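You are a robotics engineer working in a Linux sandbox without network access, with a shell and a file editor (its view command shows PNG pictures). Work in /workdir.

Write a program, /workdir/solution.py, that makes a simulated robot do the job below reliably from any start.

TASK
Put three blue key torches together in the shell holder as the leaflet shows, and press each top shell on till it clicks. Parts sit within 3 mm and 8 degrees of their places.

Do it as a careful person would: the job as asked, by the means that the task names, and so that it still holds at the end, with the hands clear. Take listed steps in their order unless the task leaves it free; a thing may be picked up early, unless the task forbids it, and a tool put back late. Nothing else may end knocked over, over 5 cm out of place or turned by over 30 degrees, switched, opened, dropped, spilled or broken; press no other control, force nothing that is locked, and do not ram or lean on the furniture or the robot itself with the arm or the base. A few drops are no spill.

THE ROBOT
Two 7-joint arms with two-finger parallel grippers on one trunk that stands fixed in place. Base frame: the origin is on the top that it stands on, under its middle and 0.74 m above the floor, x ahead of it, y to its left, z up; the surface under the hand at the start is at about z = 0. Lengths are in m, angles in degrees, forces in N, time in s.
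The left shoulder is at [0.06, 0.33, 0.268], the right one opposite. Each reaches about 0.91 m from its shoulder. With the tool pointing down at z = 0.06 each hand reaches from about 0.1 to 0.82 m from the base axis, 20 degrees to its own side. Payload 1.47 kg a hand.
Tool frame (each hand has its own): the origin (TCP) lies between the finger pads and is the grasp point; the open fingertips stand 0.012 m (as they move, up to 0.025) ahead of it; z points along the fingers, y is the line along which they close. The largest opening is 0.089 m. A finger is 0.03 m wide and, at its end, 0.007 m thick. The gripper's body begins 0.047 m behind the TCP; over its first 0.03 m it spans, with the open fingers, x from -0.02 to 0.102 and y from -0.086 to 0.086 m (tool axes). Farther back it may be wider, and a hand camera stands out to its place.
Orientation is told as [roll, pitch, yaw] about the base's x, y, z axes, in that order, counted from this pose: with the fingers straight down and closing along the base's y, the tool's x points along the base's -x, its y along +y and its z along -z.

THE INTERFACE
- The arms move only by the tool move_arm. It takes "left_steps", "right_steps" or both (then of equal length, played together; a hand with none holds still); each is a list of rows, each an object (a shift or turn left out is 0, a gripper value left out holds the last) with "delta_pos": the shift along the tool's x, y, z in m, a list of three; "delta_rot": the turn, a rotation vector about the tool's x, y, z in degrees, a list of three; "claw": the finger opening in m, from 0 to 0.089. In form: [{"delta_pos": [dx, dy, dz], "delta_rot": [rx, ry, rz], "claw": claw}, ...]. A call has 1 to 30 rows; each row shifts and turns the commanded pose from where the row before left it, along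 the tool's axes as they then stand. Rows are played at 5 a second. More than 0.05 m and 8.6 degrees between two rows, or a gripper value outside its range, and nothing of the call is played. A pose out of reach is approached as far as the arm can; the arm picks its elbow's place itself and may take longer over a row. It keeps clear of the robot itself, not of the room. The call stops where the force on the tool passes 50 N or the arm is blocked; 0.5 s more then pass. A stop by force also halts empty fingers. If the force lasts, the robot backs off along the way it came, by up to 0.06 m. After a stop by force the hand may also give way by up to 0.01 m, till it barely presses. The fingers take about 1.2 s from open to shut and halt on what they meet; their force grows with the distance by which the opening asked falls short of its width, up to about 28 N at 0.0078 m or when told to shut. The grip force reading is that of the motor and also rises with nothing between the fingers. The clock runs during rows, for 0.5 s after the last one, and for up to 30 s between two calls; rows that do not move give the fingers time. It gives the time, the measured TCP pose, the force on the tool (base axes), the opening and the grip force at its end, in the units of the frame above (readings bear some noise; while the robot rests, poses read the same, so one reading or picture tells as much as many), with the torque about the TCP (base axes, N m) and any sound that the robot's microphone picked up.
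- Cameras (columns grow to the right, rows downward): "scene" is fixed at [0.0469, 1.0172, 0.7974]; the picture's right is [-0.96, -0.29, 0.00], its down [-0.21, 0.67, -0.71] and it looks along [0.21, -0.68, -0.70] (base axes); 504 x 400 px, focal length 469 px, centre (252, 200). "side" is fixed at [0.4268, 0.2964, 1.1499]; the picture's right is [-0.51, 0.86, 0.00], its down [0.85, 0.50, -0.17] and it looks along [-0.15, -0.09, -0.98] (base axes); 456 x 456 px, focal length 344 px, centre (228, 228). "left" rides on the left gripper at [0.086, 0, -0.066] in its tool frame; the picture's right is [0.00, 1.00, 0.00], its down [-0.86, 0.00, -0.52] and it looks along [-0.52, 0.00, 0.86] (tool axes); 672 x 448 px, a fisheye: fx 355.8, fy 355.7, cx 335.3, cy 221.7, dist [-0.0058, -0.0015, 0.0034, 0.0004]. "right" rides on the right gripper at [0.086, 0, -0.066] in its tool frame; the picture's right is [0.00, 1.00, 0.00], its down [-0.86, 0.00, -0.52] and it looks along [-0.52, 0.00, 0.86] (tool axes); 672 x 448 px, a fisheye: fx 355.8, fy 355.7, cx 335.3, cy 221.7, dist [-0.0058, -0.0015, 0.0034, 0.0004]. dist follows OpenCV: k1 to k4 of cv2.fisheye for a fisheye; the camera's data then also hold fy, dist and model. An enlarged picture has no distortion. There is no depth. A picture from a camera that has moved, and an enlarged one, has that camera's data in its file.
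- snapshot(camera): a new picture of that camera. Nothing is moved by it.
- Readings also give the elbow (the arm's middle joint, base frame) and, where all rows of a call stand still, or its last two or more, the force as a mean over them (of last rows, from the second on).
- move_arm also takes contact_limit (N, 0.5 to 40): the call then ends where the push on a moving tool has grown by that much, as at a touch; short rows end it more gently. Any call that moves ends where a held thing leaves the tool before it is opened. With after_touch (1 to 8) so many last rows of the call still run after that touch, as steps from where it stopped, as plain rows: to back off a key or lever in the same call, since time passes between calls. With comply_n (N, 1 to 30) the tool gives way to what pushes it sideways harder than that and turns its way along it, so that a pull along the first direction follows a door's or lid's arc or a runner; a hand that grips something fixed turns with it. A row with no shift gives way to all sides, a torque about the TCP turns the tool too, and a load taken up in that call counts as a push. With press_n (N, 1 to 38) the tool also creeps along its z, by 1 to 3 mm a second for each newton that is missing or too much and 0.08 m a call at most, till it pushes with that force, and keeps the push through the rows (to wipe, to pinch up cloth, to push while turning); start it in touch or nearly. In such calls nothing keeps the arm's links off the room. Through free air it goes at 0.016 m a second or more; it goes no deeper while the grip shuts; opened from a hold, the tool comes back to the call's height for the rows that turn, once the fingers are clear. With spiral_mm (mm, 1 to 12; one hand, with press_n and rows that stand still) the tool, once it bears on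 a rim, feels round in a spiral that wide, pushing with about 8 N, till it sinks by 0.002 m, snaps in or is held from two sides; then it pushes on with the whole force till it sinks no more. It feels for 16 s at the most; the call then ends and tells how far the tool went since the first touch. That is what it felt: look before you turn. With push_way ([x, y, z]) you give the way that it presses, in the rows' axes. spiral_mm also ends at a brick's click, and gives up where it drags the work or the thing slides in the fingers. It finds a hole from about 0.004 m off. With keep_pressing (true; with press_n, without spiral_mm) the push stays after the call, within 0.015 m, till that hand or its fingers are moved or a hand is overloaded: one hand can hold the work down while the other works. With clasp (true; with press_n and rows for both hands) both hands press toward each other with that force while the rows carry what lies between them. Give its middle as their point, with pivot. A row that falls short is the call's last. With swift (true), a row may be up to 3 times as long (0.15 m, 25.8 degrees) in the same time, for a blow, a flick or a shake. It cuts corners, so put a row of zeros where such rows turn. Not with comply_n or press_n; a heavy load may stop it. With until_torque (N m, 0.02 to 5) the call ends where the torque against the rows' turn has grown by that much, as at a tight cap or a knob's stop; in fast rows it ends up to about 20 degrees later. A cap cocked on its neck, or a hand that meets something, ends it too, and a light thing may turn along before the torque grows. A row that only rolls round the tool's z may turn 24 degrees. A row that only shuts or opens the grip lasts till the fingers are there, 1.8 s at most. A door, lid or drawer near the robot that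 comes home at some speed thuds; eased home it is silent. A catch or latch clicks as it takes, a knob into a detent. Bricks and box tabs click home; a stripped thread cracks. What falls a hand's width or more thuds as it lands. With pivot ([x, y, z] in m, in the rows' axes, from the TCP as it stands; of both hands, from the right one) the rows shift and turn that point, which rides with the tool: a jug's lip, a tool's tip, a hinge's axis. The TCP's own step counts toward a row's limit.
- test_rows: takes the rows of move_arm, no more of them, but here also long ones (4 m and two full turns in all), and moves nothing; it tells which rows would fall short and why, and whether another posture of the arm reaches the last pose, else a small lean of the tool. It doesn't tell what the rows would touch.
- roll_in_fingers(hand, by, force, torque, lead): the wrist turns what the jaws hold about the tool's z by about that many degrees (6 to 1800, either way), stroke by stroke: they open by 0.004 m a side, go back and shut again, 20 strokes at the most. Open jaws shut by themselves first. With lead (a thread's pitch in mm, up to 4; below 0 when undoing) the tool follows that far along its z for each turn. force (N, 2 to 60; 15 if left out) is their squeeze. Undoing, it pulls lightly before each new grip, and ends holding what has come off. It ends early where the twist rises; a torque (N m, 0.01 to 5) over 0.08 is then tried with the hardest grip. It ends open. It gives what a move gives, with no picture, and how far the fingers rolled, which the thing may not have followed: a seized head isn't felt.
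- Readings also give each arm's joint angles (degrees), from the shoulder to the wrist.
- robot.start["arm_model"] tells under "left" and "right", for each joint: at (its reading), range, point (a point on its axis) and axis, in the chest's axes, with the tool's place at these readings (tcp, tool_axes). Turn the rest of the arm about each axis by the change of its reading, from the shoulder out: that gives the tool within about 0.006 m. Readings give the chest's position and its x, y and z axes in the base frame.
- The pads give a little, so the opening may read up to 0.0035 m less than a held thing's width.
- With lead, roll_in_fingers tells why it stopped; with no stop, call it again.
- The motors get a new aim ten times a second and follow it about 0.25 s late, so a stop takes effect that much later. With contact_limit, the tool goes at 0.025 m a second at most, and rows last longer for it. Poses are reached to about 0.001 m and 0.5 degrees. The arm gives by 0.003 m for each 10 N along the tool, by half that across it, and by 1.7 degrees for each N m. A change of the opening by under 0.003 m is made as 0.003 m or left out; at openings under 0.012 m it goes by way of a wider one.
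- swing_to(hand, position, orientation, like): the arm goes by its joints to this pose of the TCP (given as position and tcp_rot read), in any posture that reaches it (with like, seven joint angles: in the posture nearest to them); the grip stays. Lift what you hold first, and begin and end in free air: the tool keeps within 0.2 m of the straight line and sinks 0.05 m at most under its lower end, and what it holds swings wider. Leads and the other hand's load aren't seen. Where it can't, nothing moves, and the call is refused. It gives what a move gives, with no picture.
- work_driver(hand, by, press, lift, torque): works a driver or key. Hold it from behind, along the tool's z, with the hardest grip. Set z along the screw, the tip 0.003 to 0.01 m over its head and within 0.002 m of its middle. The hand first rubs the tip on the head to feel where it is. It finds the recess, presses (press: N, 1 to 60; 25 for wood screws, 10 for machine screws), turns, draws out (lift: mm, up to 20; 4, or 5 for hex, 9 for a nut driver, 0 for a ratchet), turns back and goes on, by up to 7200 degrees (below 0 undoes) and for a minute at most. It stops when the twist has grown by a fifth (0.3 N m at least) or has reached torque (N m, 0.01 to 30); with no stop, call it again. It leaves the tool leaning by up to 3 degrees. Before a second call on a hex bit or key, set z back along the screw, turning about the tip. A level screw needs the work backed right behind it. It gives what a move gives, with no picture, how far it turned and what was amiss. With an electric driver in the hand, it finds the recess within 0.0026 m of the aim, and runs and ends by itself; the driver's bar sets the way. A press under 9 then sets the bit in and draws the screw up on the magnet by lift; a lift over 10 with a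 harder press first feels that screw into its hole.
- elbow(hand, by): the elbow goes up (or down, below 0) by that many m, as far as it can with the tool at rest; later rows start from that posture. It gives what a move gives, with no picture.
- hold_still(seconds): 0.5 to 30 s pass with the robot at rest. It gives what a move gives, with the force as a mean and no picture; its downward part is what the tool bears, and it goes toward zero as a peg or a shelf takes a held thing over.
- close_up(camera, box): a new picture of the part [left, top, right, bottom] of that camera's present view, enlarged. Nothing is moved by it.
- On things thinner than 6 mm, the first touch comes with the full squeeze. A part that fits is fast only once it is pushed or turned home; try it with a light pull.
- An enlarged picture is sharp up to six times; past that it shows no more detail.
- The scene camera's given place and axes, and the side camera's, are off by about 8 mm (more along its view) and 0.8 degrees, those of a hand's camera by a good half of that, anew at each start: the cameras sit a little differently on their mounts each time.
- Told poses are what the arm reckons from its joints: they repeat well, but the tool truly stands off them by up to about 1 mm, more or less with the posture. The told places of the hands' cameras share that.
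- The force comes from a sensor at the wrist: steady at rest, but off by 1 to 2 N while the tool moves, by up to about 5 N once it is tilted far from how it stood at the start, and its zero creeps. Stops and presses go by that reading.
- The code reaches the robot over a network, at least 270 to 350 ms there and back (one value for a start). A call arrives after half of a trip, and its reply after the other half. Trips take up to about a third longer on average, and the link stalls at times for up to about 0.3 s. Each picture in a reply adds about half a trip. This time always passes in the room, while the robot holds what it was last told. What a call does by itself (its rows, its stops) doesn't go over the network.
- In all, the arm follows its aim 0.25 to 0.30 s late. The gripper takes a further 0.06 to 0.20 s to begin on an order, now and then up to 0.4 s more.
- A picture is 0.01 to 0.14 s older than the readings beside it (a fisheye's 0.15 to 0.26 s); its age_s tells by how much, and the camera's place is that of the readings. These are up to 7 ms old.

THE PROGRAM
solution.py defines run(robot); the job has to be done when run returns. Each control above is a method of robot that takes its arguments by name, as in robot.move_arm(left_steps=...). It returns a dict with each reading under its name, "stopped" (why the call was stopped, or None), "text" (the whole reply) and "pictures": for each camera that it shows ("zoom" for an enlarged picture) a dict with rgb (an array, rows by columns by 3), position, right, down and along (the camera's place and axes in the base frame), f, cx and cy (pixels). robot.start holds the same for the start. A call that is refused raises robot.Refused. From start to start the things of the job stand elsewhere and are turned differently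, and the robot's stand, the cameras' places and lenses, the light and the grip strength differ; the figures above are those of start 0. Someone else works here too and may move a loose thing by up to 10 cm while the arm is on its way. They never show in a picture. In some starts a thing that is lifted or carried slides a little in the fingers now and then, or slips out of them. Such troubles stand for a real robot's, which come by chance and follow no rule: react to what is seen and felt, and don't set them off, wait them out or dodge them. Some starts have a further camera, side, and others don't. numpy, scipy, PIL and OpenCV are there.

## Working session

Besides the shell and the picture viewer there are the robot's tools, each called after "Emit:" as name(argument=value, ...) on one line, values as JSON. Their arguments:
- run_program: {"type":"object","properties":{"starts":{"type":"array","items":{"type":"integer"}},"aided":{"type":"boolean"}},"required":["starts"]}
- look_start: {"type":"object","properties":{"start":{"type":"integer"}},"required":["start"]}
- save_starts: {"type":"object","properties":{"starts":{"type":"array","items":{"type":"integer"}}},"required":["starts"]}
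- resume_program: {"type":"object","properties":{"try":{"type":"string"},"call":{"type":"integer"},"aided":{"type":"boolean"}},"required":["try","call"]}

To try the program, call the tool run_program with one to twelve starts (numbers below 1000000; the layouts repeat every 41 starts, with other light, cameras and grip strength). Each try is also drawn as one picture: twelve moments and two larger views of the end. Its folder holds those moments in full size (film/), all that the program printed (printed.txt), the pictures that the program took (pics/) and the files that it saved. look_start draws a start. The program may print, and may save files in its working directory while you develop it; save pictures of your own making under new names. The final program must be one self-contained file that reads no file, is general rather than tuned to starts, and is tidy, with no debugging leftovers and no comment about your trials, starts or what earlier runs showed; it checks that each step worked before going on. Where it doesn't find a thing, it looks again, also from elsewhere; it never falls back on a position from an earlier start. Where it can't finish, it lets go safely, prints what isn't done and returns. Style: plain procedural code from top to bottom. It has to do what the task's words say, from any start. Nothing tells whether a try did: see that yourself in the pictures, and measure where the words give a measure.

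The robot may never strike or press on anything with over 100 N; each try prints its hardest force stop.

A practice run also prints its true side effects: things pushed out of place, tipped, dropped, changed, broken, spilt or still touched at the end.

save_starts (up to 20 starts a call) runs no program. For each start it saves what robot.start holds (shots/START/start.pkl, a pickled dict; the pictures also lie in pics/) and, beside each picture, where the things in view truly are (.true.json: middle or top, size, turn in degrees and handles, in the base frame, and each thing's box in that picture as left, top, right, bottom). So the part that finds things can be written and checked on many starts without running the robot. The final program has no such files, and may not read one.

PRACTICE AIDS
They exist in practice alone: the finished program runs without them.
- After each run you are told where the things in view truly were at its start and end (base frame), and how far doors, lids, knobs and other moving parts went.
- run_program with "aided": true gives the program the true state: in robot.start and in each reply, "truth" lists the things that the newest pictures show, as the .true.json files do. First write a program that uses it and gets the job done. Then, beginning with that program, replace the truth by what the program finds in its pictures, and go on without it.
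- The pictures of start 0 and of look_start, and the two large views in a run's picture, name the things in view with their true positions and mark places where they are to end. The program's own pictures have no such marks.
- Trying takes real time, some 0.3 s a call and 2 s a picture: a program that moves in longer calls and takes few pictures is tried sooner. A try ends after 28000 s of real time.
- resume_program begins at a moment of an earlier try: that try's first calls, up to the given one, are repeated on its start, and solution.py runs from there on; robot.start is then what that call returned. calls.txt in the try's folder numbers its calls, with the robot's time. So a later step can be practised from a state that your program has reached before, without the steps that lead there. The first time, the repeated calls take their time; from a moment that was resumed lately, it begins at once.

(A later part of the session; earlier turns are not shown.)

```bash
cd /workdir; cat src/50_find.py
```

```text
# ------------------------------------------------------------------ finding things

TABLE_MIDDLE = np.array([340.0, 100.0, 6.0])
ON_MAT = (5, 5, 0.7, 1, 1, 10)
PERCHED = (5, 5, 2, 5, 5, 10)
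FREE = (8, 8, 8, 2, 2, 3)
ANYHOW = (5, 5, 5, 15, 15, 15)
AREAS = {'blue': (900, 7000), 'pink': (25, 500), 'pale': (90, 2500), 'tray': (9000, 24000)}
# Where the hand stands to look over the table: the wrist's radius, its bearing outward and the tool's pitch.
STATIONS = [(215, -10, 20), (235, 45, 15), (215, -55, 20), (340, 35, 35), (340, -40, 35), (240, 100, 12)]


def colours(top):
    """Masks of the mat, the holder's plate and the parts' colours, told by their tint against the mat's."""
    logs = np.log(top['image'] + 8)
    red, blue, light = logs[..., 0] - logs[..., 1], logs[..., 2] - logs[..., 1], logs[..., 1]
    green = top['shown'] & (red < -0.25) & (blue < 0.03)
    if green.any():
        red, blue, light = (values - np.median(values[green]) for values in (red, blue, light))
    lit = top['shown'] & (light > -0.75)
    masks = dict(mat=lit & (np.abs(red) < 0.17) & (np.abs(blue) < 0.06), pink=lit & (red > 0.4) & (blue > 0.12),
                 blue=lit & (blue - 0.25 * red > 0.05) & (red < 0.42), board=top['shown'] & (red < 0.24) & (blue < -0.04),
                 plate=(np.abs(red - 0.25) < 0.12) & (np.abs(blue - 0.13) < 0.045) & (light < 0.27))
    masks['pale'] = masks['tray'] = lit & (red > 0.24) & ~masks['blue'] & ~masks['pink']
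    return masks


def stray_mask(top, colour):
    """Where this colour shows on the mat or on the holder."""
    masks = colours(top)
    return (masks[colour] | masks['board'] & (colour == 'pale')) & ~masks['plate']


def cover(top, points, grow):
    """The mask of what these points enclose in the picture, grown by some pixels."""
    mask = np.zeros(top['shown'].shape, np.uint8)
    spots = np.rint(pixels(top, apply(inverse(top['pose']), points))).astype(np.int32)
    cv2.fillConvexPoly(mask, cv2.convexHull(spots), 1)
    return cv2.dilate(mask, np.ones((2 * grow + 1,) * 2, np.uint8)) > 0


def points_of(thing):
    return apply(thing['pose'], KINDS[thing['kind']]['model']['points'])


def parts_in(world, nest):
    return {thing['kind']: thing for thing in world['things'] if thing.get('nest') == nest}


def neighbours(world, thing):
    return [other for other in world['things'] if other is not thing and norm((other['pose'] - thing['pose'])[:3, 3]) < 70]


def nest_pose(world, nest):
    return world['holder'] @ shift(0, (nest - 1) * NEST_PITCH)


def floor_under(world, point):
    x, y, _ = apply(inverse(world['holder']), point)
    return PLATE if -98 < x < 61 and abs(y) < 128 else 0.0


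def patches(top, mask, colour, least, most):
    """The patches of a mask whose areas lie between these bounds."""
    labels, _ = ndimage.label(ndimage.binary_closing(mask, iterations=2))
    found = [top['ground'][region][labels[region] == k + 1] for k, region in enumerate(ndimage.find_objects(labels))]
    return [dict(colour=colour, middle=patch.mean(0), points=patch) for patch in found
            if least < len(patch) * 1.25 ** 2 < most and np.ptp(patch, axis=0).max() < 2.2 * np.sqrt(most)]


def blobs(world, view, colour, strays):
    """Patches of a colour that nothing known accounts for. Strays are looked for on the holder and on other parts too."""
    top = overhead(view, np.r_[view['pose'][:2, 3], 8.0], 440, 1.25)
    things = [thing for thing in world['things'] if thing['kind'] != 'swivel ring' or world['trays']]
    known = [apply(world['leaflet'], leaflet())]
    known += [wire(circle(radii[0] + 3) + place, np.tile([0, 200], 12))[0] for place, _, radii in POSTS]
    trays = [apply(tray, TRAY) for tray in world['trays']]
    everything = known + trays + [apply(world['holder'], HOLDER_BODY)] + [points_of(thing) for thing in things]
    free = ~np.any([cover(top, points, 3) for points in everything], 0)
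    least, most = AREAS[colour]
    if not strays:
        return patches(top, colours(top)[colour] & free, colour, least, most)
    known += [points_of(thing) for thing in things if KINDS[thing['kind']]['colours'][-1] == colour
              or (colour == 'pale' and thing['kind'] == 'top shell')]
    if colour == 'pale':
        known += trays + [apply(nest_pose(world, nest), BLOCK) for nest in range(3)]
    mask = stray_mask(top, colour) & ~np.any([cover(top, points, 3) for points in known], 0)
    solid = ndimage.binary_opening(mask, iterations=1 if colour == 'pink' else 3)
    return patches(top, solid | mask & free, colour, 120 if colour == 'pale' else least / 2, most)


def grounded(kind, pose):
    """This pose of a part, shifted so that it touches the table with its middle over the origin."""
    model = KINDS[kind]['model']
    return shift(*-apply(pose, middle_of(model))[:2], -apply(pose, model['points'])[:, 2].min()) @ pose


def lying(kind, down):
    """The pose of a part that lies at the origin with this direction of its own pointing down."""
    axis = np.cross(down, [0, 0, -1]) + [1e-9, 0, 0]
    return grounded(kind, turn(*axis / norm(axis) * np.degrees(np.arctan2(norm(axis), -down[2]))))


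def overlap(a, b):
    """Whether two finds take up the same room."""
    hulls = [cv2.convexHull(points_of(thing)[:, :2].astype(np.float32)) for thing in (a, b)]
    share = cv2.intersectConvexConvex(*hulls)[0] / min(cv2.contourArea(hull) for hull in hulls)
    return share > (0.15 if a['kind'] == b['kind'] else 0.5)


def identify(world, arm, blob, strays):
    """Enlarge a patch and add the parts that it turns out to be. Strays are kinds that may lie on any side."""
    view = close_view(arm, np.vstack([blob['points'] - [0, 0, 8], blob['points'] + [0, 0, 12]]), 12)
    extent = norm(blob['points'] - blob['middle']).max()
    on_tray, floor, results = blob['colour'] == 'tray', floor_under(world, blob['middle']), []
    for kind, part in KINDS.items():
        if blob['colour'] == part['colours'][0] or (blob['colour'] in part['colours'] and kind in strays):
            reach = 8 + abs(extent - size_of(part['model'])) * 0.8
            for down in part['downs'][:None if kind in strays else 1]:
                guess = shift(*blob['middle'][:2], floor) @ (shift(z=ON_TRAY) if on_tray else lying(kind, down))
                fits = locate(part['model'], view, guess, reach, 180, ON_MAT, 8 if on_tray else 3)
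                results += [(found, kind, pose) for pose, found in fits]
    trace('identify', blob['colour'], blob['middle'][:2], [(k[:4], round(f, 2)) for f, k, p in results])
    for found, kind, pose in sorted(results, key=lambda result: (result[1] == 'top shell') - result[0]):
        thing = dict(kind=kind, pose=pose)
        if (found > (0.6 if strays else 0.42) and share_in_sight(view, points_of(thing)) > 0.85
                and not any(overlap(thing, other) for other in world['things'])):
            world['things'].append(thing)
            trace('  found', kind, six_of(pose), yaw_of(pose), round(found, 2))
            if on_tray and count_of(world, kind) == 3:
                world['trays'] = [ring['pose'] @ shift(z=-ON_TRAY) for ring in world['things'] if ring['kind'] == kind]
            if not on_tray or world['trays']:
                return


def count_of(world, kind):
    return sum(thing['kind'] == kind for thing in world['things'])


def missing(world):
    return [kind for kind in KINDS if count_of(world, kind) < 3]


def study(world, arm, strays):
    """Find the parts under the hand's camera. Returns the patches of missing parts' colours that stay unexplained."""
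    view = wide_view(arm)
    camera = view['pose'][:3, 3]
    tried = []
    while True:
        wanted = {KINDS[kind]['colours'][-1 if world['trays'] else 0] for kind in missing(world)}
        near = [blob for colour in sorted(wanted) for blob in blobs(world, view, colour, strays)
                if norm((blob['middle'] - camera)[:2]) < 0.8 * camera[2]]
        fresh = [blob for blob in near if all(norm(blob['middle'] - middle) > 6 for middle in tried)]
        if not fresh:
            return near
        blob = min(fresh, key=lambda b: norm(b['middle'] - camera))
        tried.append(blob['middle'])
        identify(world, arm, blob, missing(world) if strays else [])


def survey(world, strays):
    """Look over the table from one place after another, till all parts are known."""
    for offset, arm, (radius, bearing, pitch) in product((0, 1), world['arms'], STATIONS):
        goal = unpolar(arm, radius + 60 * offset, (bearing + 20 * offset) * arm['side'], HIGH, 180 + 50 * offset, 0, pitch)
        if missing(world) and goal[1, 3] > -480:
            travel(world, arm, goal, WIDEST)
            study(world, arm, strays)


def slants(kind):
    """Directions all round a part, leaving out those that its shape makes alike."""
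    k = np.arange(40) + 0.5
    up, angle = 1 - k / 20, 2.39996 * k
    around = np.c_[np.sqrt(1 - up ** 2) * np.cos(angle), np.sqrt(1 - up ** 2) * np.sin(angle), up]
    chosen = [np.divide(down, norm(down)) for down in KINDS[kind]['downs']]
    twins = np.array(KINDS[kind]['twins'])[:, :3, :3]
    for down in around[np.argsort(up)]:
        if (twins @ down @ np.transpose(chosen)).max() < np.cos(np.radians(20)):
            chosen.append(down)
    return chosen


def confirm(model, above, aside, pose):
    """Fit a part in the view from above and then in the one from aside, which tells its height."""
    pose, found = refine(model, [above], pose, ANYHOW)
    ray = apply(pose, middle_of(model)) - above['pose'][:3, 3]
    seen, found_too = best_fit(model, [aside], [shift(*ray * rise / ray[2]) @ pose for rise in (0, 4, -4, 8, -8)], PERCHED)
    sight = apply(seen, middle_of(model)) - aside['pose'][:3, 3]
    share = np.linalg.lstsq(np.c_[ray, -sight], (aside['pose'] - above['pose'])[:3, 3], rcond=None)[0][0]
    trace('   confirm', six_of(pose), found, found_too, 'rise', ray[2] * (share - 1), 'turned', gap_between(pose, seen)[1])
    return shift(*ray * (share - 1)) @ pose, (found + found_too) / 2 - max(gap_between(pose, seen)[1] - 5, 0) / 50


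def hunt(world, arm, kind, place, reach, twist):
    """Search by shape round this place for a part that may lie on anything, at any slant."""
    model, views = KINDS[kind]['model'], []
    middle, half = np.r_[place[:2], 18.0], reach + size_of(model)
    for pitch in (0, 31):
        travel(world, arm, lookout(world, arm, middle, 150 + half, twist, pitch), WIDEST)
        views.append(close_view(arm, wire(circle(half + 10), 0)[0] + middle))
    aside, above = views
    top = overhead(wide_view(arm), middle, 250, 1.25)
    tinted = ndimage.binary_dilation(stray_mask(top, KINDS[kind]['colours'][-1]), iterations=2).astype(np.float32)
    known = [thing['pose'] for thing in world['things'] if thing['kind'] == kind]
    for downs in (KINDS[kind]['downs'], slants(kind)):
        rough = [refine(model, [above], pose, ANYHOW, (2, 1, 0.5, 0.3), None, 250) for down, height in product(downs, (4, 20))
                 for pose in search(model, above, shift(*middle[:2], height) @ lying(kind, down), reach, 180, 2 + reach // 15)]
        poses = []
        for pose, _ in sorted(rough, key=lambda result: -result[1]):
            tint = lookup(tinted, pixels(top, apply(inverse(top['pose']) @ pose, model['cloud']))[None]).mean()
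            if (tint > 0.6 and all(norm((other - pose)[:2, 3]) > 6 for other in known)
                    and all(sum(gap_between(other, pose)) > 5 for other in poses)):
                poses.append(pose)
        fits = [confirm(model, above, aside, pose) for pose in poses[:5]]
        fits = [(pose, found) for pose, found in fits if -5 < apply(pose, model['points'])[:, 2].min() < 36]
        pose, found = max(fits, key=lambda result: result[1], default=(None, 0))
        trace('hunt', kind, middle, reach, [round(f, 2) for _, f in fits], pose is not None and six_of(pose))
        if found > 0.5:
            world['things'].append(dict(kind=kind, pose=pose, perched=True))
            return


def seek(world, arm, kind, place, radius):
    """Look for a missing part round this place from several sides, and then all over the table.

    On a torch or on the tray, its colour may not tell it.
    """
    known = count_of(world, kind)
    hides = [nest_pose(world, nest) @ shift(-10) for nest in range(3) if parts_in(world, nest)]
    hides = [pose[:3, 3] for pose in hides + [tray @ shift(23) for tray in world['trays']]]
    hides = sorted((hide for hide in hides if norm(hide - place) < radius), key=lambda hide: norm(hide - place))
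    for twist in (180, 100, 260):
        travel(world, arm, lookout(world, arm, place, 280, twist, 31), WIDEST)
        odd = [blob for blob in study(world, arm, True) if blob['colour'] == KINDS[kind]['colours'][-1]]
        odd = [(blob['middle'], 20) for blob in sorted(odd, key=lambda blob: -len(blob['points']))[:2]]
        for middle, reach in odd + [(hide, 45) for hide in hides] * (twist == 100):
            if count_of(world, kind) == known:
                hunt(world, arm, kind, middle, reach, twist)
        if count_of(world, kind) > known:
            return
    survey(world, True)


def find_again(world, arm, thing):
    world['things'] = [other for other in world['things'] if other is not thing]
    seek(world, arm, thing['kind'], thing['pose'][:3, 3] * [1, 1, 0], 110)


def find_holder(views):
    """The holder's pose and the share of its edges found, in the view that shows it best."""
    results = [(None, 0.0)]
    for view in views:
        top = overhead(view, np.r_[view['pose'][:2, 3], PLATE], 440, 2.5)
        labels, count = ndimage.label(ndimage.binary_fill_holes(colours(top)['blue']))
        for k in np.flatnonzero(np.bincount(labels.ravel())[1:] * 2.5 ** 2 > 14000):
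            middle = top['ground'][labels == k + 1].mean(0)
            results += locate(HOLDER, view, shift(*middle), 70, 180, FREE, 2)
    return max(results, key=lambda result: result[1])


def find_leaflet(views):
    """The leaflet stands where no view shows the mat, with mat before it and beside it."""
    tops = [overhead(view, TABLE_MIDDLE, 720, 3.0) for view in views]
    mat = np.any([colours(top)['mat'] for top in tops], 0)
    signs = np.where(mat, -1, np.any([top['shown'] for top in tops], 0)).astype(np.float32)
    offsets = np.stack(np.meshgrid(np.arange(-90, 91) * 3.0, np.arange(90, -91, -1) * 3.0, [0]), -1)[:, :, 0]
    results = []
    for yaw in np.arange(-24, 25, 1.5):
        x, y, _ = np.moveaxis(apply(turn(z=-yaw), offsets), -1, 0)
        inside = (x > 0) & (x < 60) & (np.abs(y) < 212)
        around = (x > -30) & (x < 60) & (np.abs(y) < 242) & ~inside
        scores = cv2.filter2D(signs, -1, (inside / inside.sum() - around / around.sum()).astype(np.float32))
        x, y, _ = tops[0]['ground'].reshape(-1, 3)[scores.argmax()]
        results.append((scores.max(), shift(x, y) @ turn(z=yaw)))
    return max(results, key=lambda result: result[0])[1]


def settle_camera(world, arm, sights):
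    """Place the camera on the hand, and the holder on the table, so that they agree with all sights.

    A sight is the tool's pose (None for the pads), points of a model, and where the camera saw them.
    """
    def misses(values):
        eye, plate = arm['eye'] @ pose_from(values[:6]), world['holder'] @ pose_from(values[6:])
        errors = [values / [80, 80, 80, 10, 10, 10, 200, 200, 200, 5, 5, 50], [(plate[2, 3] - PLATE) / 3]]
        for tool, points, seen in sights:
            if tool is None:
                errors.append(3 * (apply(inverse(eye), points) - seen).mean(0))
            else:
                now = apply(inverse(tool @ eye) @ plate, points)
                errors.append((now / norm(now)[:, None] - seen / norm(seen)[:, None]).ravel() * 200 / len(seen) ** 0.5)
        return np.concatenate(errors)

    result = least_squares(misses, np.zeros(12))
    trace('calibrated', arm['hand'], result.x, np.sqrt(2 * result.cost / max(len(sights), 1)))
    arm['eye'] = arm['eye'] @ pose_from(result.x[:6])
    world['holder'] = world['holder'] @ pose_from(result.x[6:])


def calibrate(world, arm):
    """Find how the camera truly sits on the hand, from views of the holder from several sides and of the pads."""
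    sights, points = [], HOLDER['points'][::8]
    for twist, pitch, nest in ((180, 31, 0), (250, 0, 1), (290, 31, -1), (180, 0, -1), (110, 0, 1), (70, 31, 0)):
        target = apply(world['holder'], [0, nest * NEST_PITCH, 0])
        travel(world, arm, lookout(world, arm, target, 200, twist, pitch), WIDEST)
        view = close_view(arm, apply(world['holder'], HOLDER['points']), 15)
        pose, found = locate(HOLDER, view, world['holder'], 30, 4, FREE, 1)[0]
        trace('sight', arm['hand'], twist, six_of(pose), round(found, 2))
        if found > 0.5:
            sights.append((arm['pose'], points, apply(inverse(view['pose']) @ pose, points)))
    settle_camera(world, arm, sights)
    set_fingers(arm, 45)
    points = np.vstack([apply(finger_pose(arm['gap'], yaw), finger()['points']) for yaw in (0, 180)])
    view = close_view(arm, apply(arm['pose'], points))
    views = [dict(view, screens=view['screens'][:0], yaw=yaw) for yaw in (0, 180)]
    values, found = fit(finger(), views, lambda v, one: inverse(arm['eye']) @ shift(*v[:3])
                        @ finger_pose(arm['gap'] + v[3], one['yaw']), np.zeros(4), [2, 2, 2, 0.5], (1, 0.5, 0.25, 0.15))
    trace('pads', values, found)
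    if found > 0.35:
        sights.append((None, points, apply(inverse(arm['eye']), points + values[:3])))
        settle_camera(world, arm, sights)
    return len(sights) >= 5


def first_views(world):
    """Views over the table, as many as it takes to find the holder; none if it isn't found."""
    views = []
    for offset, arm in product((0, 1), world['arms']):
        for radius, bearing in ((205, -50), (205, -10), (255, 30)):
            travel(world, arm, unpolar(arm, radius + 60 * offset, (bearing + 20 * offset) * arm['side'], HIGH, 180, 0, 31))
            views.append(wide_view(arm))
        world['holder'], found = find_holder(views[-3:])
        trace('holder', found)
        if found > 0.45:
            return views
    return []


def take_stock(world):
    """Find the holder, the leaflet and the parts. Returns whether the work can begin."""
    for arm in world['arms']:
        move(arm, [at_height(arm['pose'], HIGH + 10)], claw=WIDEST)
    views = first_views(world)
    if not views:
        return False
    world['leaflet'] = find_leaflet(views)
    for arm in world['arms'][::-1]:
        if not calibrate(world, arm):
            calibrate(world, arm)
    for view in views:
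        view['pose'] = view['tool'] @ view['arm']['eye']
    world['leaflet'] = find_leaflet(views)
    trace('holder', six_of(world['holder']), 'leaflet', six_of(world['leaflet']))
    survey(world, False)
    save_world(world)
    return True
```

```bash
cd /workdir; cat src/60_grip.py src/80_main.py
```

```text
# ------------------------------------------------------------------ choosing a grip

# Where the fingertips' middle is on a part, the tool's yaws, and the part's width there. With these
# grips the fingers keep clear of the torch as the part is put in; the first yaw gives the better view.
SEAT_GRIPS = {
    'bottom shell': (-13, 3.3, 7, (0, 180), 44.4),
    'cell module': (-6, -1.85, 10.5, (0, 180), 13.9),
    'reflector': (9, 0, -1.3, (0, 180), 27.8),
    'button': (-14, 0.05, 2.0, (180, 0), 11.9),
    'swivel ring': (-8.2, 0, -4, (0, 180), 29.8),
    'top shell': (-13, 3.3, RIM + 0.3, (0, 180), 44.4),
}
# Grips that only serve to lay a part down anew: a point between the pads, the part's axis along which
# they close, its width there and a price.
OTHER_GRIPS = {
    'bottom shell': [((-13, 3.3, 11), 1, 44.4, 0), ((33, 0, 11), 1, 32.7, 1)],
    'cell module': [((-4, -1.85, 9), 1, 13.9, 0), ((-2, 2, 9), 0, 32, 0.5), ((-4, -1, 8.9), 2, 17.85, 0)],
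    'reflector': [((9, 0, 0), 1, 27.8, 0), ((0, 0, 0), 0, 21.7, 1)],
    'button': [((0, 0.05, 3.8), 1, 11.9, 0), ((0, -1.1, 3.8), 0, 13.1, 1), ((0, 0, 3.8), 2, 7.55, 0)],
    'swivel ring': [((-8.2, 0, 0), 1, 29.8, 0)],
    'top shell': [((-13, 3.3, 21), 1, 44.4, 0), ((33, 0, 21), 1, 32.7, 1)],
}
# Upright with the middle of the pads or an end of them, or leaning with their lower corner: lean, offset, price.
STANCES = [(0, 0, 0), (0, 10, 0.7), (0, -10, 0.7)] + [(lean * sign, -11 * sign, lean / 20)
                                                      for lean in (12, 24, 36, 48, 58) for sign in (1, -1)]


def seat_grips(kind):
    """The ring lies aslant on the table, so it has a grip that leans as much."""
    x, y, z, yaws, width = SEAT_GRIPS[kind]
    return [dict(pose=shift(x, y, z) @ turn(y=lean) @ hand_pose(0, 0, tip_ahead(width), yaw), width=width, span=width,
                 play=2.2, price=0.8 * (kind == 'button' and yaw != yaws[0]) + lean / 20)
            for yaw in yaws for lean in (0, 6)[:1 + (kind == 'swivel ring')]]


def quarter_turns(kind, pose):
    """How far a part at this pose is tipped from its usual way of lying."""
    usual = KINDS[kind]['downs'][0]
    return np.degrees(np.arccos(np.clip(-pose[2, :3] @ usual / norm(usual), -1, 1))) / 90


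def lowest(tool, gap):
    """The height of the fingertips, or that of the hand's body less a margin."""
    points = hand_points(gap)
    return (apply(tool, points)[:, 2] - 6 * (points[:, 2] < -20)).min()


def release_for(kind, grip, width):
    """The tool's pose that puts down a part in this grip as low and as near to its usual lie as can be, and its lie."""
    options = []
    for down in KINDS[kind]['downs']:
        rest = lying(kind, down)
        for tilt in (0, 10, -10, 20, -20) + (40, -40, 60, -60) * kind.endswith('shell'):
            tool = grounded(kind, turn(*tilt * (rest @ grip)[:3, 1]) @ rest) @ grip
            drop = max(0.3 - lowest(tool, width), 0)
            options.append(dict(release=raised(tool, drop), rest=rest,
                                price=5 * quarter_turns(kind, rest) + abs(tilt) / 15 + drop / 3))
    return min(options, key=lambda option: option['price'])


def span_of(kind, pose, tool, width):
    """How wide the fingers must be to come down on both sides of a part at this pose."""
    part, fingers = apply(pose, KINDS[kind]['model']['cloud']), apply(tool, hand_points(width))
    along = np.cross(tool[:3, 1], [0, 0, 1])
    reach = fingers[fingers[:, 2] < max(part[:, 2].max(), fingers[:, 2].min()) + 3] @ along
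    between = part[(part @ along > reach.min() - 2) & (part @ along < reach.max() + 2)]
    return np.max(2 * np.abs((between - tool[:3, 3]) @ tool[:3, 1]), initial=width)


def other_grips(kind, pose, skews=(0,)):
    """Grips for a part that lies at this pose, each with the way to put it down again.

    A grip that begins askew turns the part as the fingers close.
    """
    grips, floor = [], apply(pose, KINDS[kind]['model']['points'])[:, 2].min()
    for twin in KINDS[kind]['twins'][:1 if quarter_turns(kind, pose) < 0.2 else None]:
        for point, axis, width, price in OTHER_GRIPS[kind]:
            across, middle = (pose @ twin)[:3, axis], apply(pose @ twin, point)
            frame = turn(z=np.degrees(np.arctan2(-across[0], across[1])))
            frame = shift(*middle) @ frame @ turn(x=np.degrees(np.arcsin(np.clip(across[2], -1, 1))))
            for half, (lean, offset, extra) in product((0, 180) * bool(abs(across[2]) < 0.72), STANCES):
                tips = frame @ shift(z=-2 - 4 * np.cos(np.radians(lean))) @ turn(z=half) @ turn(y=lean) @ shift(offset)
                square = tips @ DOWN @ shift(z=-tip_ahead(width))
                sunk = max(floor + 0.3 - lowest(square, width), 0)
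                way = release_for(kind, inverse(pose @ twin) @ raised(square, sunk), width)
                for skew in skews * bool(sunk < 7):
                    tool = shift(*middle) @ turn(z=skew) @ shift(*-middle) @ raised(square, sunk)
                    grips.append(dict(way, pose=inverse(pose) @ tool, width=width, span=span_of(kind, pose, tool, width),
                                      play=5 - sunk, price=way['price'] + price + extra + 4 * abs(across[2]) + abs(skew) / 15))
    return sorted((grip for grip in grips if grip['span'] < WIDEST - 12), key=lambda grip: grip['price'])


def obstacles(world, but):
    """Points all over the holder, the tray and every part but this one."""
    clouds = [apply(thing['pose'], KINDS[thing['kind']]['model']['cloud']) for thing in world['things'] if thing is not but]
    return np.vstack(clouds + [apply(world['holder'], HOLDER_BODY)] + [apply(tray, TRAY) for tray in world['trays']])


def around(points, place):
    """Those of the points that a hand at this place could meet."""
    return points[norm(points[:, :2] - place[:2]) < 150]


def posture_price(world, arm, tool, gap):
    """How awkward this pose of the tool is for the arm; infinite where it can't take it."""
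    above = drawn_back(tool, 50)
    if not (in_reach(arm, tool, 3) and in_reach(arm, above, 3)):
        return np.inf
    sight = np.linspace((above @ arm['eye'])[:3, 3], tool[:3, 3], 12)
    room = room_left(world, np.vstack([sight] + [apply(drawn_back(tool, z), hand_points(gap)) for z in (0, 17, 34, 50)]))
    failures = sum(max(gap_between(at_height(pose, tool[2, 3]), tool)) < 10 for pose in arm['failed'])
    price = max(0, 20 - room) / 5 + 3 * (room < 4) + (not in_reach(arm, tool, 12)) + 0.5 * arm['parked'] + 4 * failures
    return np.inf if room < 1 or failures > 1 else price


def ways_to_take(world, thing, grips):
    """The arms, grips and openings with which the part can be taken as it lies, the cheapest first."""
    near = around(obstacles(world, thing), thing['pose'][:3, 3])
    ways = []
    for grip in grips:
        tool = thing['pose'] @ grip['pose']
        sunk = max(points_of(thing)[:, 2].min() + 0.3 - lowest(tool, grip['width']), 0)
        arms = [arm for arm in world['arms'] if in_reach(arm, tool) and sunk <= max(grip['play'], 0.1)]
        options = [(np.inf, 0, 0)]
        for lift, slack in product((0, 2, 4), (12, 6, 3)):
            extra = lift + 12 / slack - 1
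            if arms and lift <= max(grip['play'], 0) and extra < min(options)[0]:
                room = clearance(near, raised(tool, sunk + lift), grip['width'], grip['span'] + slack)
                options += [(extra + max(4 - room, 0) / 2 + 4 * (room < 1), lift, slack)] * bool(room > -1)
        price, lift, slack = min(options)
        pose, gap = raised(tool, sunk + lift), grip['span'] + slack
        ways += [dict(grip, arm=arm, gap=gap, pose=inverse(thing['pose']) @ pose,
                      price=grip['price'] + price + posture_price(world, arm, pose, gap)) for arm in arms if price < np.inf]
    return sorted((way for way in ways if way['price'] < np.inf), key=lambda way: way['price'])


def direct_way(world, thing, seat):
    """The best way to take the part so that the same grip serves at its seat, or None."""
    grips = seat_grips(thing['kind']) if quarter_turns(thing['kind'], thing['pose']) < 0.2 else []
    ways = [dict(way, price=way['price'] + posture_price(world, way['arm'], seat @ way['pose'], way['gap']))
            for way in ways_to_take(world, thing, grips)]
    return min((way for way in ways if way['price'] < 6), key=lambda way: way['price'], default=None)


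def stop_for(world, thing, way, seats):
    """A free place to lay the part that is held in this way, from where it can go on towards the seats; or None."""
    kind, tipped = thing['kind'], quarter_turns(thing['kind'], way['rest'])
    spots = np.stack(np.meshgrid(np.arange(130, 500, 20.0), np.arange(-300, 700, 20.0), [0]), -1).reshape(-1, 1, 3)
    others = dict(world, things=[other for other in world['things'] if other is not thing])
    cloud = obstacles(world, thing)
    room = np.minimum(KDTree(cloud[:, :2]).query(spots[:, 0, :2])[0], room_left(world, spots) - 70)
    spots = spots[room > size_of(KINDS[kind]['model']) + 20, 0]
    spots = spots[np.argsort(sum(norm(spots - pose[:3, 3]) for pose in [thing['pose']] + seats))]
    righting = [grip for grip in other_grips(kind, way['rest']) if quarter_turns(kind, grip['rest']) < tipped - 0.3
                ][:6] if tipped > 0.2 else []
    for spot, yaw in product(spots[::3], (0, 45, -45, 90, -90, 135, -135, 180)):
        place = shift(*spot) @ turn(z=yaw_of(world['holder']) + yaw)
        tool, laid = place @ way['release'], dict(kind=kind, pose=place @ way['rest'])
        if (posture_price(world, way['arm'], tool, way['gap']) < 1
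                and clearance(around(cloud, spot), tool, way['width'], way['gap']) > 3):
            onward = [next(iter(ways_to_take(others, laid, righting)), None) if righting else direct_way(others, laid, seat)
                      for seat in seats]
            if all(step and step['price'] < (righting[0]['price'] if righting else 0) + 1.6 for step in onward):
                return place
    return None


# ------------------------------------------------------------------ the job


def loose_parts(world, kind):
    return [thing for thing in world['things'] if thing['kind'] == kind and 'nest' not in thing]


def next_move(world, loose, nests):
    """The one of these parts that is easiest to bring to one of these nests, the way and the nest; or None.

    Where no grip serves at both ends, the way has a stop on the table.
    """
    kind = loose[0]['kind']
    seats = {nest: nest_pose(world, nest) @ KINDS[kind]['seat'] for nest in nests}
    moves = []
    for thing in loose:
        ways = [(direct_way(world, thing, seat), nest) for nest, seat in seats.items()]
        ways = [(way, nest) for way, nest in ways if way]
        moves += [(way['price'] + len(ways) + 3 * thing.get('tries', 0), thing, way, nest) for way, nest in ways]
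    if moves:
        return min(moves, key=lambda move: move[0])[1:]
    for skews in ((0,), (20, -20, 40, -40)):
        relays = [(way['price'] + 3 * thing.get('tries', 0), thing, way) for thing in loose
                  for way in ways_to_take(world, thing, other_grips(kind, thing['pose'], skews))[:8]]
        for (_, thing, way), nest in product(sorted(relays, key=lambda relay: relay[0]), nests):
            if stop_for(world, thing, way, [seats[nest]]) is not None:
                return thing, way, nest
    return None


def nests_lacking(world, kind):
    """The nests that hold all the parts before this kind, and not this one."""
    before = list(KINDS)[:list(KINDS).index(kind)]
    held = [parts_in(world, nest) for nest in range(3)]
    return [nest for nest in range(3) if kind not in held[nest] and all(other in held[nest] for other in before)]


def advance(world, kind):
    """Bring one part of this kind nearer to its seat. Returns whether there was anything to try."""
    if not loose_parts(world, kind):
        seek(world, world['arms'][0], kind, world['holder'][:3, 3], np.inf)
    loose = loose_parts(world, kind)
    on_holder = [thing for thing in loose if floor_under(world, points_of(thing).mean(0)) and thing.get('tries', 0) < 4]
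    choices = (next_move(world, group, nests_lacking(world, kind)) for group in (on_holder, loose) if group)
    choice = next(filter(None, choices), None)
    if choice is None:
        trace('NO WAY', kind)
        return False
    thing, way, nest = choice
    trace(kind, 'to', nest, way['arm']['hand'], 'price', way['price'], 'relay' * ('release' in way))
    if kind == 'top shell' and 'release' not in way and not inspect(world, way['arm'], nest):
        return True
    thing['tries'] = thing.get('tries', 0) + 1
    if take(world, thing, way):
        if 'release' in way:
            lay_down(world, thing, way, nest_pose(world, nest) @ KINDS[kind]['seat'])
            thing['tries'] -= 1
        else:
            put_in(world, thing, way, nest)
    if 'nest' in thing and kind == 'top shell':
        press_shut(world, way['arm'], nest)
    elif 'nest' in thing:
        inspect(world, way['arm'], nest)
    save_world(world)
    return True


def forget(world, kind):
    """Forget the loose parts of this kind and the grips that failed, so that they are seen and tried afresh."""
    world['things'] = [thing for thing in world['things'] if thing['kind'] != kind or 'nest' in thing]
    for arm in world['arms']:
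        arm['failed'] = []


def assemble(world):
    """Put in the parts, kind after kind, going back to any that has left its seat."""
    moves_left = dict.fromkeys(KINDS, 24)
    while True:
        kind = next((kind for kind in KINDS if moves_left[kind] > 0 and nests_lacking(world, kind)), None)
        if kind is None:
            return
        moves_left[kind] -= 1
        if not advance(world, kind):
            moves_left[kind] -= 8
            forget(world, kind)


def finish(world):
    """Put down what a hand still holds, take the hands clear, and tell what isn't done."""
    for arm in world['arms']:
        if len(arm['load']):
            lower(arm, at_height(arm['pose'], 0), (-1,), 3)
            let_go(dict(arm=arm, span=0))
    for arm in world['arms']:
        park(world, arm)
    for nest in range(3):
        lacking = [kind for kind in KINDS if kind not in parts_in(world, nest)]
        if lacking:
            print('Not done: torch %d lacks its %s.' % (nest + 1, ', '.join(lacking)))


def run(robot):
    world = dict(arms=[new_arm(robot, hand) for hand in ('left', 'right')], things=[], trays=[], holder=None, leaflet=None)
    try:
        if take_stock(world):
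            assemble(world)
        else:
            print('Not done: the holder was not found.')
    except robot.Refused as refusal:
        print('Stopped, as the robot refused a call:', refusal)
    finish(world)
```

```bash
cd /workdir; cat src/70_handle.py; cat dev/log.py dev/first.py dev/one.py dev/probe.py dev/drop.py tools/build.sh
```

```text
# ------------------------------------------------------------------ taking a part


def lower(arm, goal, heights, step=1.5):
    """Go down to the goal by way of these heights over it, till something is met. Returns the height left.

    The force reading wavers as the tool moves, so a touch where none is due counts only the second time.
    """
    for height in heights:
        if all(arm['pose'][2, 3] > goal[2, 3] + height and move(arm, [drawn_back(goal, height)], step, contact_limit=3)
               for _ in range(1 + (height >= 0))):
            break
    trace('    lower', heights[-1], arm['pose'][:3, 3] - goal[:3, 3], six_of(inverse(goal) @ arm['pose'])[3:], arm['force'], arm['gap'])
    return arm['pose'][2, 3] - goal[2, 3]


def rise(arm):
    move(arm, [raised(arm['aim'], 5), clear_above(arm, arm['aim'], arm['gap'])], 12)


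def holds(way):
    return way['width'] - 4.5 < way['arm']['gap'] < way['span'] + 2.5


def let_go(way, slack=5):
    arm = way['arm']
    set_fingers(arm, max(way['span'], arm['gap']) + slack)
    trace('  opened', arm['gap'], arm['force'])
    arm['load'] = arm['load'][:0]
    rise(arm)


def look_again(world, arm, thing):
    """Measure a loose part from close by. Returns how far it lies from where it was thought to be, or None."""
    model, leeway = KINDS[thing['kind']]['model'], PERCHED if thing.get('perched') else ON_MAT
    view = close_view(arm, points_of(thing), 12)
    results = [refine(model, [screened(view, neighbours(world, thing))], pose, leeway, (0.4, 0.2))
               for reach, swing, count in ((4, 5, 1), (12, 180, 2))
               for pose, _ in locate(model, view, thing['pose'], reach, swing, leeway, count)]
    pose, found = max(results, key=lambda result: result[1] + 0.05 * (result is results[0]))
    trace('  look', thing['kind'], arm['hand'], six_of(pose), 'moved', six_of(inverse(thing['pose']) @ pose), [round(float(f), 2) for p, f in results])
    if found < 0.42:
        return None
    off = max(gap_between(thing['pose'], pose))
    thing['pose'] = pose
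    return off


def take(world, thing, way):
    """Look at the part again, grip it and lift it. Returns whether the hand holds it."""
    arm, tool = way['arm'], thing['pose'] @ way['pose']
    if not travel(world, arm, clear_above(arm, tool, way['gap']), min(way['gap'] + 20, WIDEST)):
        arm['failed'] += [tool, tool]
        return False
    off = look_again(world, arm, thing)
    if off is None:
        arm['failed'].append(tool)
        find_again(world, arm, thing)
    if off is None or off > 5:
        return False
    tool = thing['pose'] @ way['pose']
    move(arm, [drawn_back(tool, 30)], claw=way['gap'])
    left = lower(arm, tool, (14, 5), 4)
    if lowest(tool, way['width']) < 3.5 and left < 6.5:
        # So near the mat, its height is felt.
        over = lowest(tool, arm['gap']) - points_of(thing)[:, 2].min()
        left = lower(arm, tool, (-9,), 2) + over
        move(arm, [raised(tool, left)])
    elif left < 6.5:
        left = lower(arm, tool, (0,), 2.5)
    arrived = left < 3.5 and norm((arm['pose'] - tool)[:2, 3]) < 2.5
    if arrived:
        set_fingers(arm, max(way['width'] - 8, 0))
    trace('  gripped', left, arm['gap'], arm['force'], arm['pose'][:3, 3] - tool[:3, 3])
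    if not (arrived and holds(way)):
        trace('  GRIP FAILED')
        arm['failed'].append(tool)
        let_go(way, way['gap'] - max(way['span'], arm['gap']))
        return False
    way.update(taken=arm['pose'], held=inverse(arm['pose']) @ thing['pose'])
    arm['load'] = apply(way['held'], KINDS[thing['kind']]['model']['points'])
    thing['perched'] = False
    rise(arm)
    return still_held(world, thing, way)


def still_held(world, thing, way):
    """Whether the part is still between the fingers; if it isn't, it is looked for."""
    arm = way['arm']
    thing['pose'] = arm['pose'] @ way['held']
    if holds(way):
        return True
    trace('  LOST', thing['kind'], six_of(thing['pose']), arm['gap'], arm['text'][:200].split('\n')[0], arm['text'][-60:].split('\n')[-1])
    let_go(way)
    find_again(world, arm, thing)
    return False


def measure_held(thing, way):
    """See how the part lies in the fingers now. Returns whether it was seen.

    Along the line of sight, a small part's place is hardly told by the picture.
    """
    arm, model = way['arm'], KINDS[thing['kind']]['model']
    thing['pose'] = arm['pose'] @ way['held']
    views = [close_view(arm, points_of(thing), 8)]
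    tips = shift(apply(way['held'], middle_of(model))[0], 0, tip_ahead(way['width']) - 4)
    x, _, z = (tips - arm['eye'])[:3, 3]
    axes = arm['pose'] @ tips @ turn(y=np.degrees(np.arctan2(x, z)))
    for slides, tilts in (((0, 2, -2, 4, -4), (0,)), ((0, 2.5, -2.5, 5, -5, 8, -8), (0, 12, -12, 24, -24))):
        guesses = [axes @ shift(x) @ turn(y=tilt) @ inverse(axes) @ thing['pose'] for x in slides for tilt in tilts]
        pose, found = best_fit(model, views, guesses, (3, 1, size_of(model) ** 2 / 500, 2, 8, 2), axes)
        trace('  held', six_of(inverse(thing['pose']) @ pose), found, 'gap', arm['gap'])
        if found > 0.56:
            break
    if found > 0.4:
        thing['pose'], way['held'] = pose, inverse(arm['pose']) @ pose
    return found > 0.4


def lay_down(world, thing, way, seat):
    """Put the held part on a free place of the table, or else back where it was taken."""
    arm = way['arm']
    for seats in ([seat], [seat], [], [], None):
        stop = None if seats is None else stop_for(world, thing, way, seats)
        if stop is None and seats is not None:
            continue
        tool = way['taken'] if stop is None else stop @ way['release']
        if travel(world, arm, clear_above(arm, tool, arm['gap']), step=25):
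            if not move(arm, [drawn_back(tool, 30)], 12) and lower(arm, tool, (12,), 4) < 14:
                lower(arm, tool, (-6,), 2)
        if not still_held(world, thing, way):
            return
        if stop is None or gap_between(arm['pose'], tool)[0] < 10:
            trace('  laid', thing['kind'], six_of(thing['pose']))
            if stop is not None:
                thing['pose'] = stop @ way['rest']
            let_go(way)
            return
        trace('  STOP FAILED')
        arm['failed'] += [tool, tool]
        rise(arm)


# ------------------------------------------------------------------ putting a part in

IN_NEST = (2, 2, 1.5, 0.4, 0.4, 1.5)
# For each kind of part: how far over its seat it meets the first thing that could stop it, how low in
# the torch the fingertips can go, how far it may drop into its seat, and how far it may sit off the pads' place.
SEATING = {
    'bottom shell': (9, 1, 3, 6), 'cell module': (6, RIM, 3, 4), 'reflector': (8, RIM, 4.5, 5),
    'button': (4, RIM, 3.3, 1.5), 'swivel ring': (4, 2, 0, 6), 'top shell': (4, RIM - 3, 0, 6)}
# Where to aim beside the seat, along and across the part, in one try after another.
NUDGES = [(0, 0), (0, 0.5), (0, -0.5), (0, 0), (-0.7, 0), (0.7, 0)]


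def vantage(world, thing, way, seat, points):
    """A pose near the seat, with the tool turned as for it, from which the camera sees these points."""
    arm = way['arm']
    above = clear_above(arm, seat @ way['pose'], arm['gap'])
    choices = []
    for x in (0, -20, -40, -60):
        for y in (0, 35, -35, 70, -70):
            tool = above @ shift(x, y)
            if in_reach(arm, tool, 3) and room_left(world, apply(tool, np.vstack([hand_points(60), arm['load']]))) > 6:
                view = screened(dict(outlook(arm, tool), **arm['lens']), [dict(thing, pose=tool @ way['held'])])
                choices.append((share_in_sight(view, points) - np.hypot(x, y) / 400, tool))
    return max(choices, key=lambda choice: choice[0], default=(0, above))[1]


def measure_nest(world, view, nest):
    """The pose of the torch in this nest: that of its bottom shell, or of the outline printed for it; or None."""
    parts = parts_in(world, nest)
    shell = parts.pop('bottom shell', None)
    model, pose = (KINDS['bottom shell']['model'], shell['pose']) if shell else (NEST, nest_pose(world, nest))
    guesses = [pose @ shift(x, y) for x, y in ((0, 0), (2, 0), (-2, 0), (0, 1.6), (0, -1.6))]
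    seen, found = best_fit(model, [screened(view, parts.values())], guesses, IN_NEST)
    trace('  nest', nest, six_of(inverse(nest_pose(world, nest)) @ seen), found)
    if found < 0.4:
        return None
    if shell:
        shell['pose'] = seen
    return seen


def height_to_spare(thing, way):
    """How far over its seat the part will be when the fingertips meet the torch; None if the grip has gone astray."""
    kind, grip = thing['kind'], inverse(way['held'])
    _, floor, drop, leeway = SEATING[kind]
    spare = max(floor - apply(KINDS[kind]['seat'] @ grip, hand_points(way['width']))[:, 2].min(), 0)
    slide = (apply(grip, [0, 0, 25]) - apply(way['pose'], [0, 0, 25]))[0]
    trace('  grip off', spare, slide, gap_between(grip, way['pose'])[1])
    return spare if spare <= drop and -6 < slide < leeway and gap_between(grip, way['pose'])[1] < 16 else None


def put_in(world, thing, way, nest):
    """Lower the held part into its seat and let go. If it won't go in, it is laid on the table."""
    arm, kind = way['arm'], thing['kind']
    torch = nest_pose(world, nest)
    outline = apply(torch, NEST['points'])
    for nudge in NUDGES:
        arrived = travel(world, arm, vantage(world, thing, way, torch @ KINDS[kind]['seat'], outline), step=25)
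        if not still_held(world, thing, way):
            return
        if not arrived:
            arm['failed'].append(torch @ KINDS[kind]['seat'] @ way['pose'])
            break
        spare = height_to_spare(thing, way) if measure_held(thing, way) else None
        seen = measure_nest(world, screened(close_view(arm, outline, 8), [thing]), nest)
        if spare is None or seen is None:
            break
        seat = seen @ KINDS[kind]['seat']
        tool, entry = seat @ shift(*nudge) @ inverse(way['held']), SEATING[kind][0]
        move(arm, [at_height(tool, arm['pose'][2, 3]), raised(tool, entry + 14)], 15)
        if not still_held(world, thing, way):
            return
        left = lower(arm, tool, (entry + 8, entry + 4.5, entry + 1.5), 3)
        if left < entry + 3:
            left = lower(arm, tool, (-3,))
        trace('  left', kind, left, 'spare', spare, 'nudge', nudge)
        if left < spare + (2.9 if kind == 'top shell' else 1.6) or not holds(way):
            if kind == 'top shell' and holds(way):
                thing['clicked'] = push(arm, 12)
            thing.update(pose=seat, nest=nest)
            let_go(way, 2.4 if kind == 'button' else 5)
            return
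        trace('  STUCK')
        rise(arm)
    trace('  GIVING UP THIS GRIP')
    way.update(release_for(kind, inverse(way['held']), way['width']))
    lay_down(world, thing, way, torch @ KINDS[kind]['seat'])


def push(arm, force):
    """Press down with this force from where the tool touches. Returns whether that clicked."""
    start = arm['pose']
    play(arm, [{}] * 10, press_n=force, comply_n=2)
    arm['aim'] = arm['pose']
    trace('  pressed', force, six_of(inverse(start) @ arm['pose']), arm['force'], arm['text'].split('\n')[-1][:12])
    return any(sound in line for line in arm['text'].splitlines() if line.startswith('heard') for sound in ('snap', 'click'))


def press_shut(world, arm, nest):
    """Press the top shell on with the shut fingertips. One that won't click is taken off again."""
    top = parts_in(world, nest)['top shell']
    yaw = 180 * round((yaw_of(arm['pose'] @ DOWN) - yaw_of(top['pose'])) / 180)
    for x, force in ((-6, 32), (-6, 38), (-24, 38), (24, 38)):
        tool = top['pose'] @ hand_pose(x, 0, 2 * RIM + tip_ahead(0), yaw)
        travel(world, arm, clear_above(arm, raised(tool, 8), 0), 0)
        move(arm, [raised(tool, 9)])
        lower(arm, tool, (-4,))
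        top['clicked'] = push(arm, force) or top.get('clicked')
        rise(arm)
        if top['clicked']:
            return
    trace('  NO CLICK')
    seat = top['pose']
    top.update(pose=raised(seat, 3), perched=True)
    del top['nest']
    for way in ways_to_take(world, top, other_grips('top shell', top['pose']))[:1]:
        if take(world, top, way):
            lay_down(world, top, way, seat)


def sits(world, thing, view):
    """Measure a part of a torch, and return whether it is in its place."""
    part, alone = KINDS[thing['kind']], thing['kind'] == 'bottom shell'
    torch = nest_pose(world, thing['nest']) if alone else parts_in(world, thing['nest'])['bottom shell']['pose']
    seat = torch @ part['seat']
    guesses = [thing['pose']] + [raised(seat, z) for z in (3, 6)]
    pose, found = best_fit(part['model'], [screened(view, neighbours(world, thing))], guesses, (2, 2, 2, 4, 4, 4))
    distance, angle = gap_between(seat, pose)
    good = found > 0.42 and (distance < 6 and angle < 3 if alone else distance < 2.6 and angle < 6)
    trace('  check', thing['kind'], six_of(inverse(seat) @ pose), found, '' if good else 'BAD')
    if found > 0.42:
        thing['pose'] = pose
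    return good


def inspect(world, arm, nest):
    """Return whether the parts of this open torch sit in their places; those that don't count as loose again."""
    parts = parts_in(world, nest)
    doubted = [thing for thing in parts.values() if thing['kind'] != 'bottom shell' or len(parts) == 1]
    twist = polar(arm, arm['pose'])[3]
    for again in (0, 1, 2):
        target = np.mean([points_of(thing).mean(0) for thing in doubted], 0)
        travel(world, arm, lookout(world, arm, target, 165, twist + again * (60 if twist < 180 else -60), 10 * again), WIDEST)
        view = close_view(arm, np.vstack([points_of(thing) for thing in parts.values()]), 6)
        measure_nest(world, view, nest)
        doubted = [thing for thing in doubted
                   if not sits(world, thing, close_view(arm, points_of(thing), 10) if again else view)]
        if not doubted:
            return True
    for thing in doubted:
        trace('  MISPLACED', thing['kind'])
        thing['perched'] = True
        del thing['nest']
    return False

import pickle, time, base64
np.set_printoptions(suppress=True, linewidth=200, precision=2)
LOG = open('log.txt', 'w')
SHOTS = []
CALLS = [0]
BEGUN = time.time()
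LIMIT = [1800]
TRUTH = [None]
def trace(*a):
    LOG.write(' '.join(str(round(float(x), 2)) if isinstance(x, (float, np.floating)) else str(x).replace('np.float64', '') for x in a) + '\n'); LOG.flush()
log = trace
_view_from = view_from
def view_from(arm, picture):
    view = _view_from(arm, picture)
    SHOTS.append(dict(hand=arm['hand'], pose=arm['pose'], eye=arm['eye'], gap=arm['gap'], f=picture['f'], position=np.array(picture['position']), truth=TRUTH[0]))
    pickle.dump(SHOTS, open('meta.pkl', 'wb'))
    LOG.write('[%d] ' % (len(SHOTS) - 1))
    return view
class Counted:
    def __init__(self, robot): self.robot = robot; self.start = robot.start; self.Refused = robot.Refused
    def __getattr__(self, name):
        def call(**k):
            CALLS[0] += 1
            if time.time() - BEGUN > LIMIT[0]: raise TimeoutError
            reply = getattr(self.robot, name)(**k)
            if isinstance(reply, dict) and reply.get('truth'): TRUTH[0] = reply['truth']
            return reply
        return call
def save_world(world, name=None):
    strip = lambda a: {k: v for k, v in a.items() if k != 'robot'}
    pickle.dump(dict(world, arms=[strip(a) for a in world['arms']]), open(name or 'world_%d.pkl' % CALLS[0], 'wb'))
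    if not name: trace('=== saved at call', CALLS[0], 'cpu', time.process_time())
def resumed(robot):
    CALLS[0] = RESUME_CALL
    world = pickle.loads(base64.b64decode(RESUME_WORLD))
    robot = Counted(robot)
    for arm in world['arms']: arm['robot'] = robot
    return world

_note = note
def note(arm, reply):
    stopped = _note(arm, reply)
    extra = [l[:150] for l in arm['text'].split('\n') if any(w in l for w in ('reach', 'short', 'clear', 'blocked', 'spiral', 'felt', 'sank'))]
    if VERBOSE[0] and (stopped or extra): trace('      >>', stopped, extra)
    return stopped
VERBOSE = [True]

_run = run
def run(robot):
    try:
        if 'RESUME_CALL' in globals():
            world = resumed(robot)
            assemble(world)
            finish(world)
        else:
            _run(Counted(robot))
    except TimeoutError:
        print('DEV TIME LIMIT')

def run(robot):
    world = resumed(robot)
    for k in range(STEPS):
        kind = next(kind for kind in KINDS if nests_lacking(world, kind))
        advance(world, kind)

import re
def probe(world, arm, tool, gap):
    above = drawn_back(tool, 50)
    poses = path(arm, route(world, arm, above, CARRY, gap) or [above])
    n = len(poses) // 24 + 1
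    poses = poses[::-n][::-1] + [drawn_back(tool, 17), drawn_back(tool, 5), tool]
    rows = rows_through(arm['aim'], poses); rows[0]['claw'] = gap / 1000
    text = arm['robot'].test_rows(**{arm['hand'] + '_steps': rows})['text']
    return len(rows), text
def run(robot):
    world = resumed(robot)
    t = loose_parts(world, KIND)[0]
    for arm in world['arms']:
        travel(world, arm, unpolar(arm, 330, -40 * arm['side'], HIGH, 180), WIDEST)
        unwind(world, arm, arm['pose'])
        for g in other_grips(KIND, t['pose'], (0, 20, -20, 40, -40)):
            tool = t['pose'] @ g['pose']; gap = g['span'] + 5
            if in_reach(arm, tool, -3):
                rs = [room_left(world, apply(drawn_back(tool, z), hand_points(gap))) for z in (0, 17, 34, 50)]
                if min(rs) > 0:
                    n, text = probe(world, arm, tool, gap)
                    trace(arm['hand'], polar(arm, tool), g['width'], round(gap), np.array(rs), n, '|', text.replace('\n', ' / ')[:420])

DROP_RATE = 0.4
RNG = np.random.default_rng(int(time.time() * 1000) % 100000)
_play = play
def play(arm, rows, **options):
    if len(arm['load']) and len(rows) >= 5 and not options and arm['pose'][2, 3] > 45 and all('claw' not in r for r in rows) \
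            and norm(np.sum([r['delta_pos'][:2] for r in rows], 0)) > 0.06 and RNG.random() < DROP_RATE:
        k = int(RNG.integers(max(len(rows) // 3 - 3, 0), len(rows) - 1))
        gap = arm['gap']
        rows = [dict(r) for r in rows[:k + 4]]
        rows[k]['claw'] = (gap + 14) / 1000
        _play(arm, rows)
        _play(arm, [{'claw': max(gap - 8, 0) / 1000}, {}])
        arm['aim'] = arm['pose']
        trace('  FORCED DROP', arm['pose'][:3, 3])
        return 'dropped'
    return _play(arm, rows, **options)
_find_again = find_again
def find_again(world, arm, thing):
    _find_again(world, arm, thing)
    trace('  TRUE', [(np.round(np.array(t.get('centre', t.get('middle', [0]))) * 1000).tolist(), t.get('yaw'), t.get('tilt')) for t in TRUTH[0] or [] if thing['kind'].split()[0] in t['name']])
#!/bin/bash
# build.sh [-r run_dir call] [dev files...]
cd /workdir
R=""
if [ "$1" = "-r" ]; then R="$2"; C="$3"; shift 3; fi
cat src/[0-8]*.py "$@" > solution.py
if [ -n "$R" ]; then
  F=runs/$R/world_$C.pkl; [ -f $F ] || F=runs/$R/world.pkl
  printf "\nRESUME_CALL = $C\nRESUME_WORLD = '%s'\n" "$(base64 -w0 $F)" >> solution.py
fi
python -m py_compile solution.py && wc -l solution.py
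```

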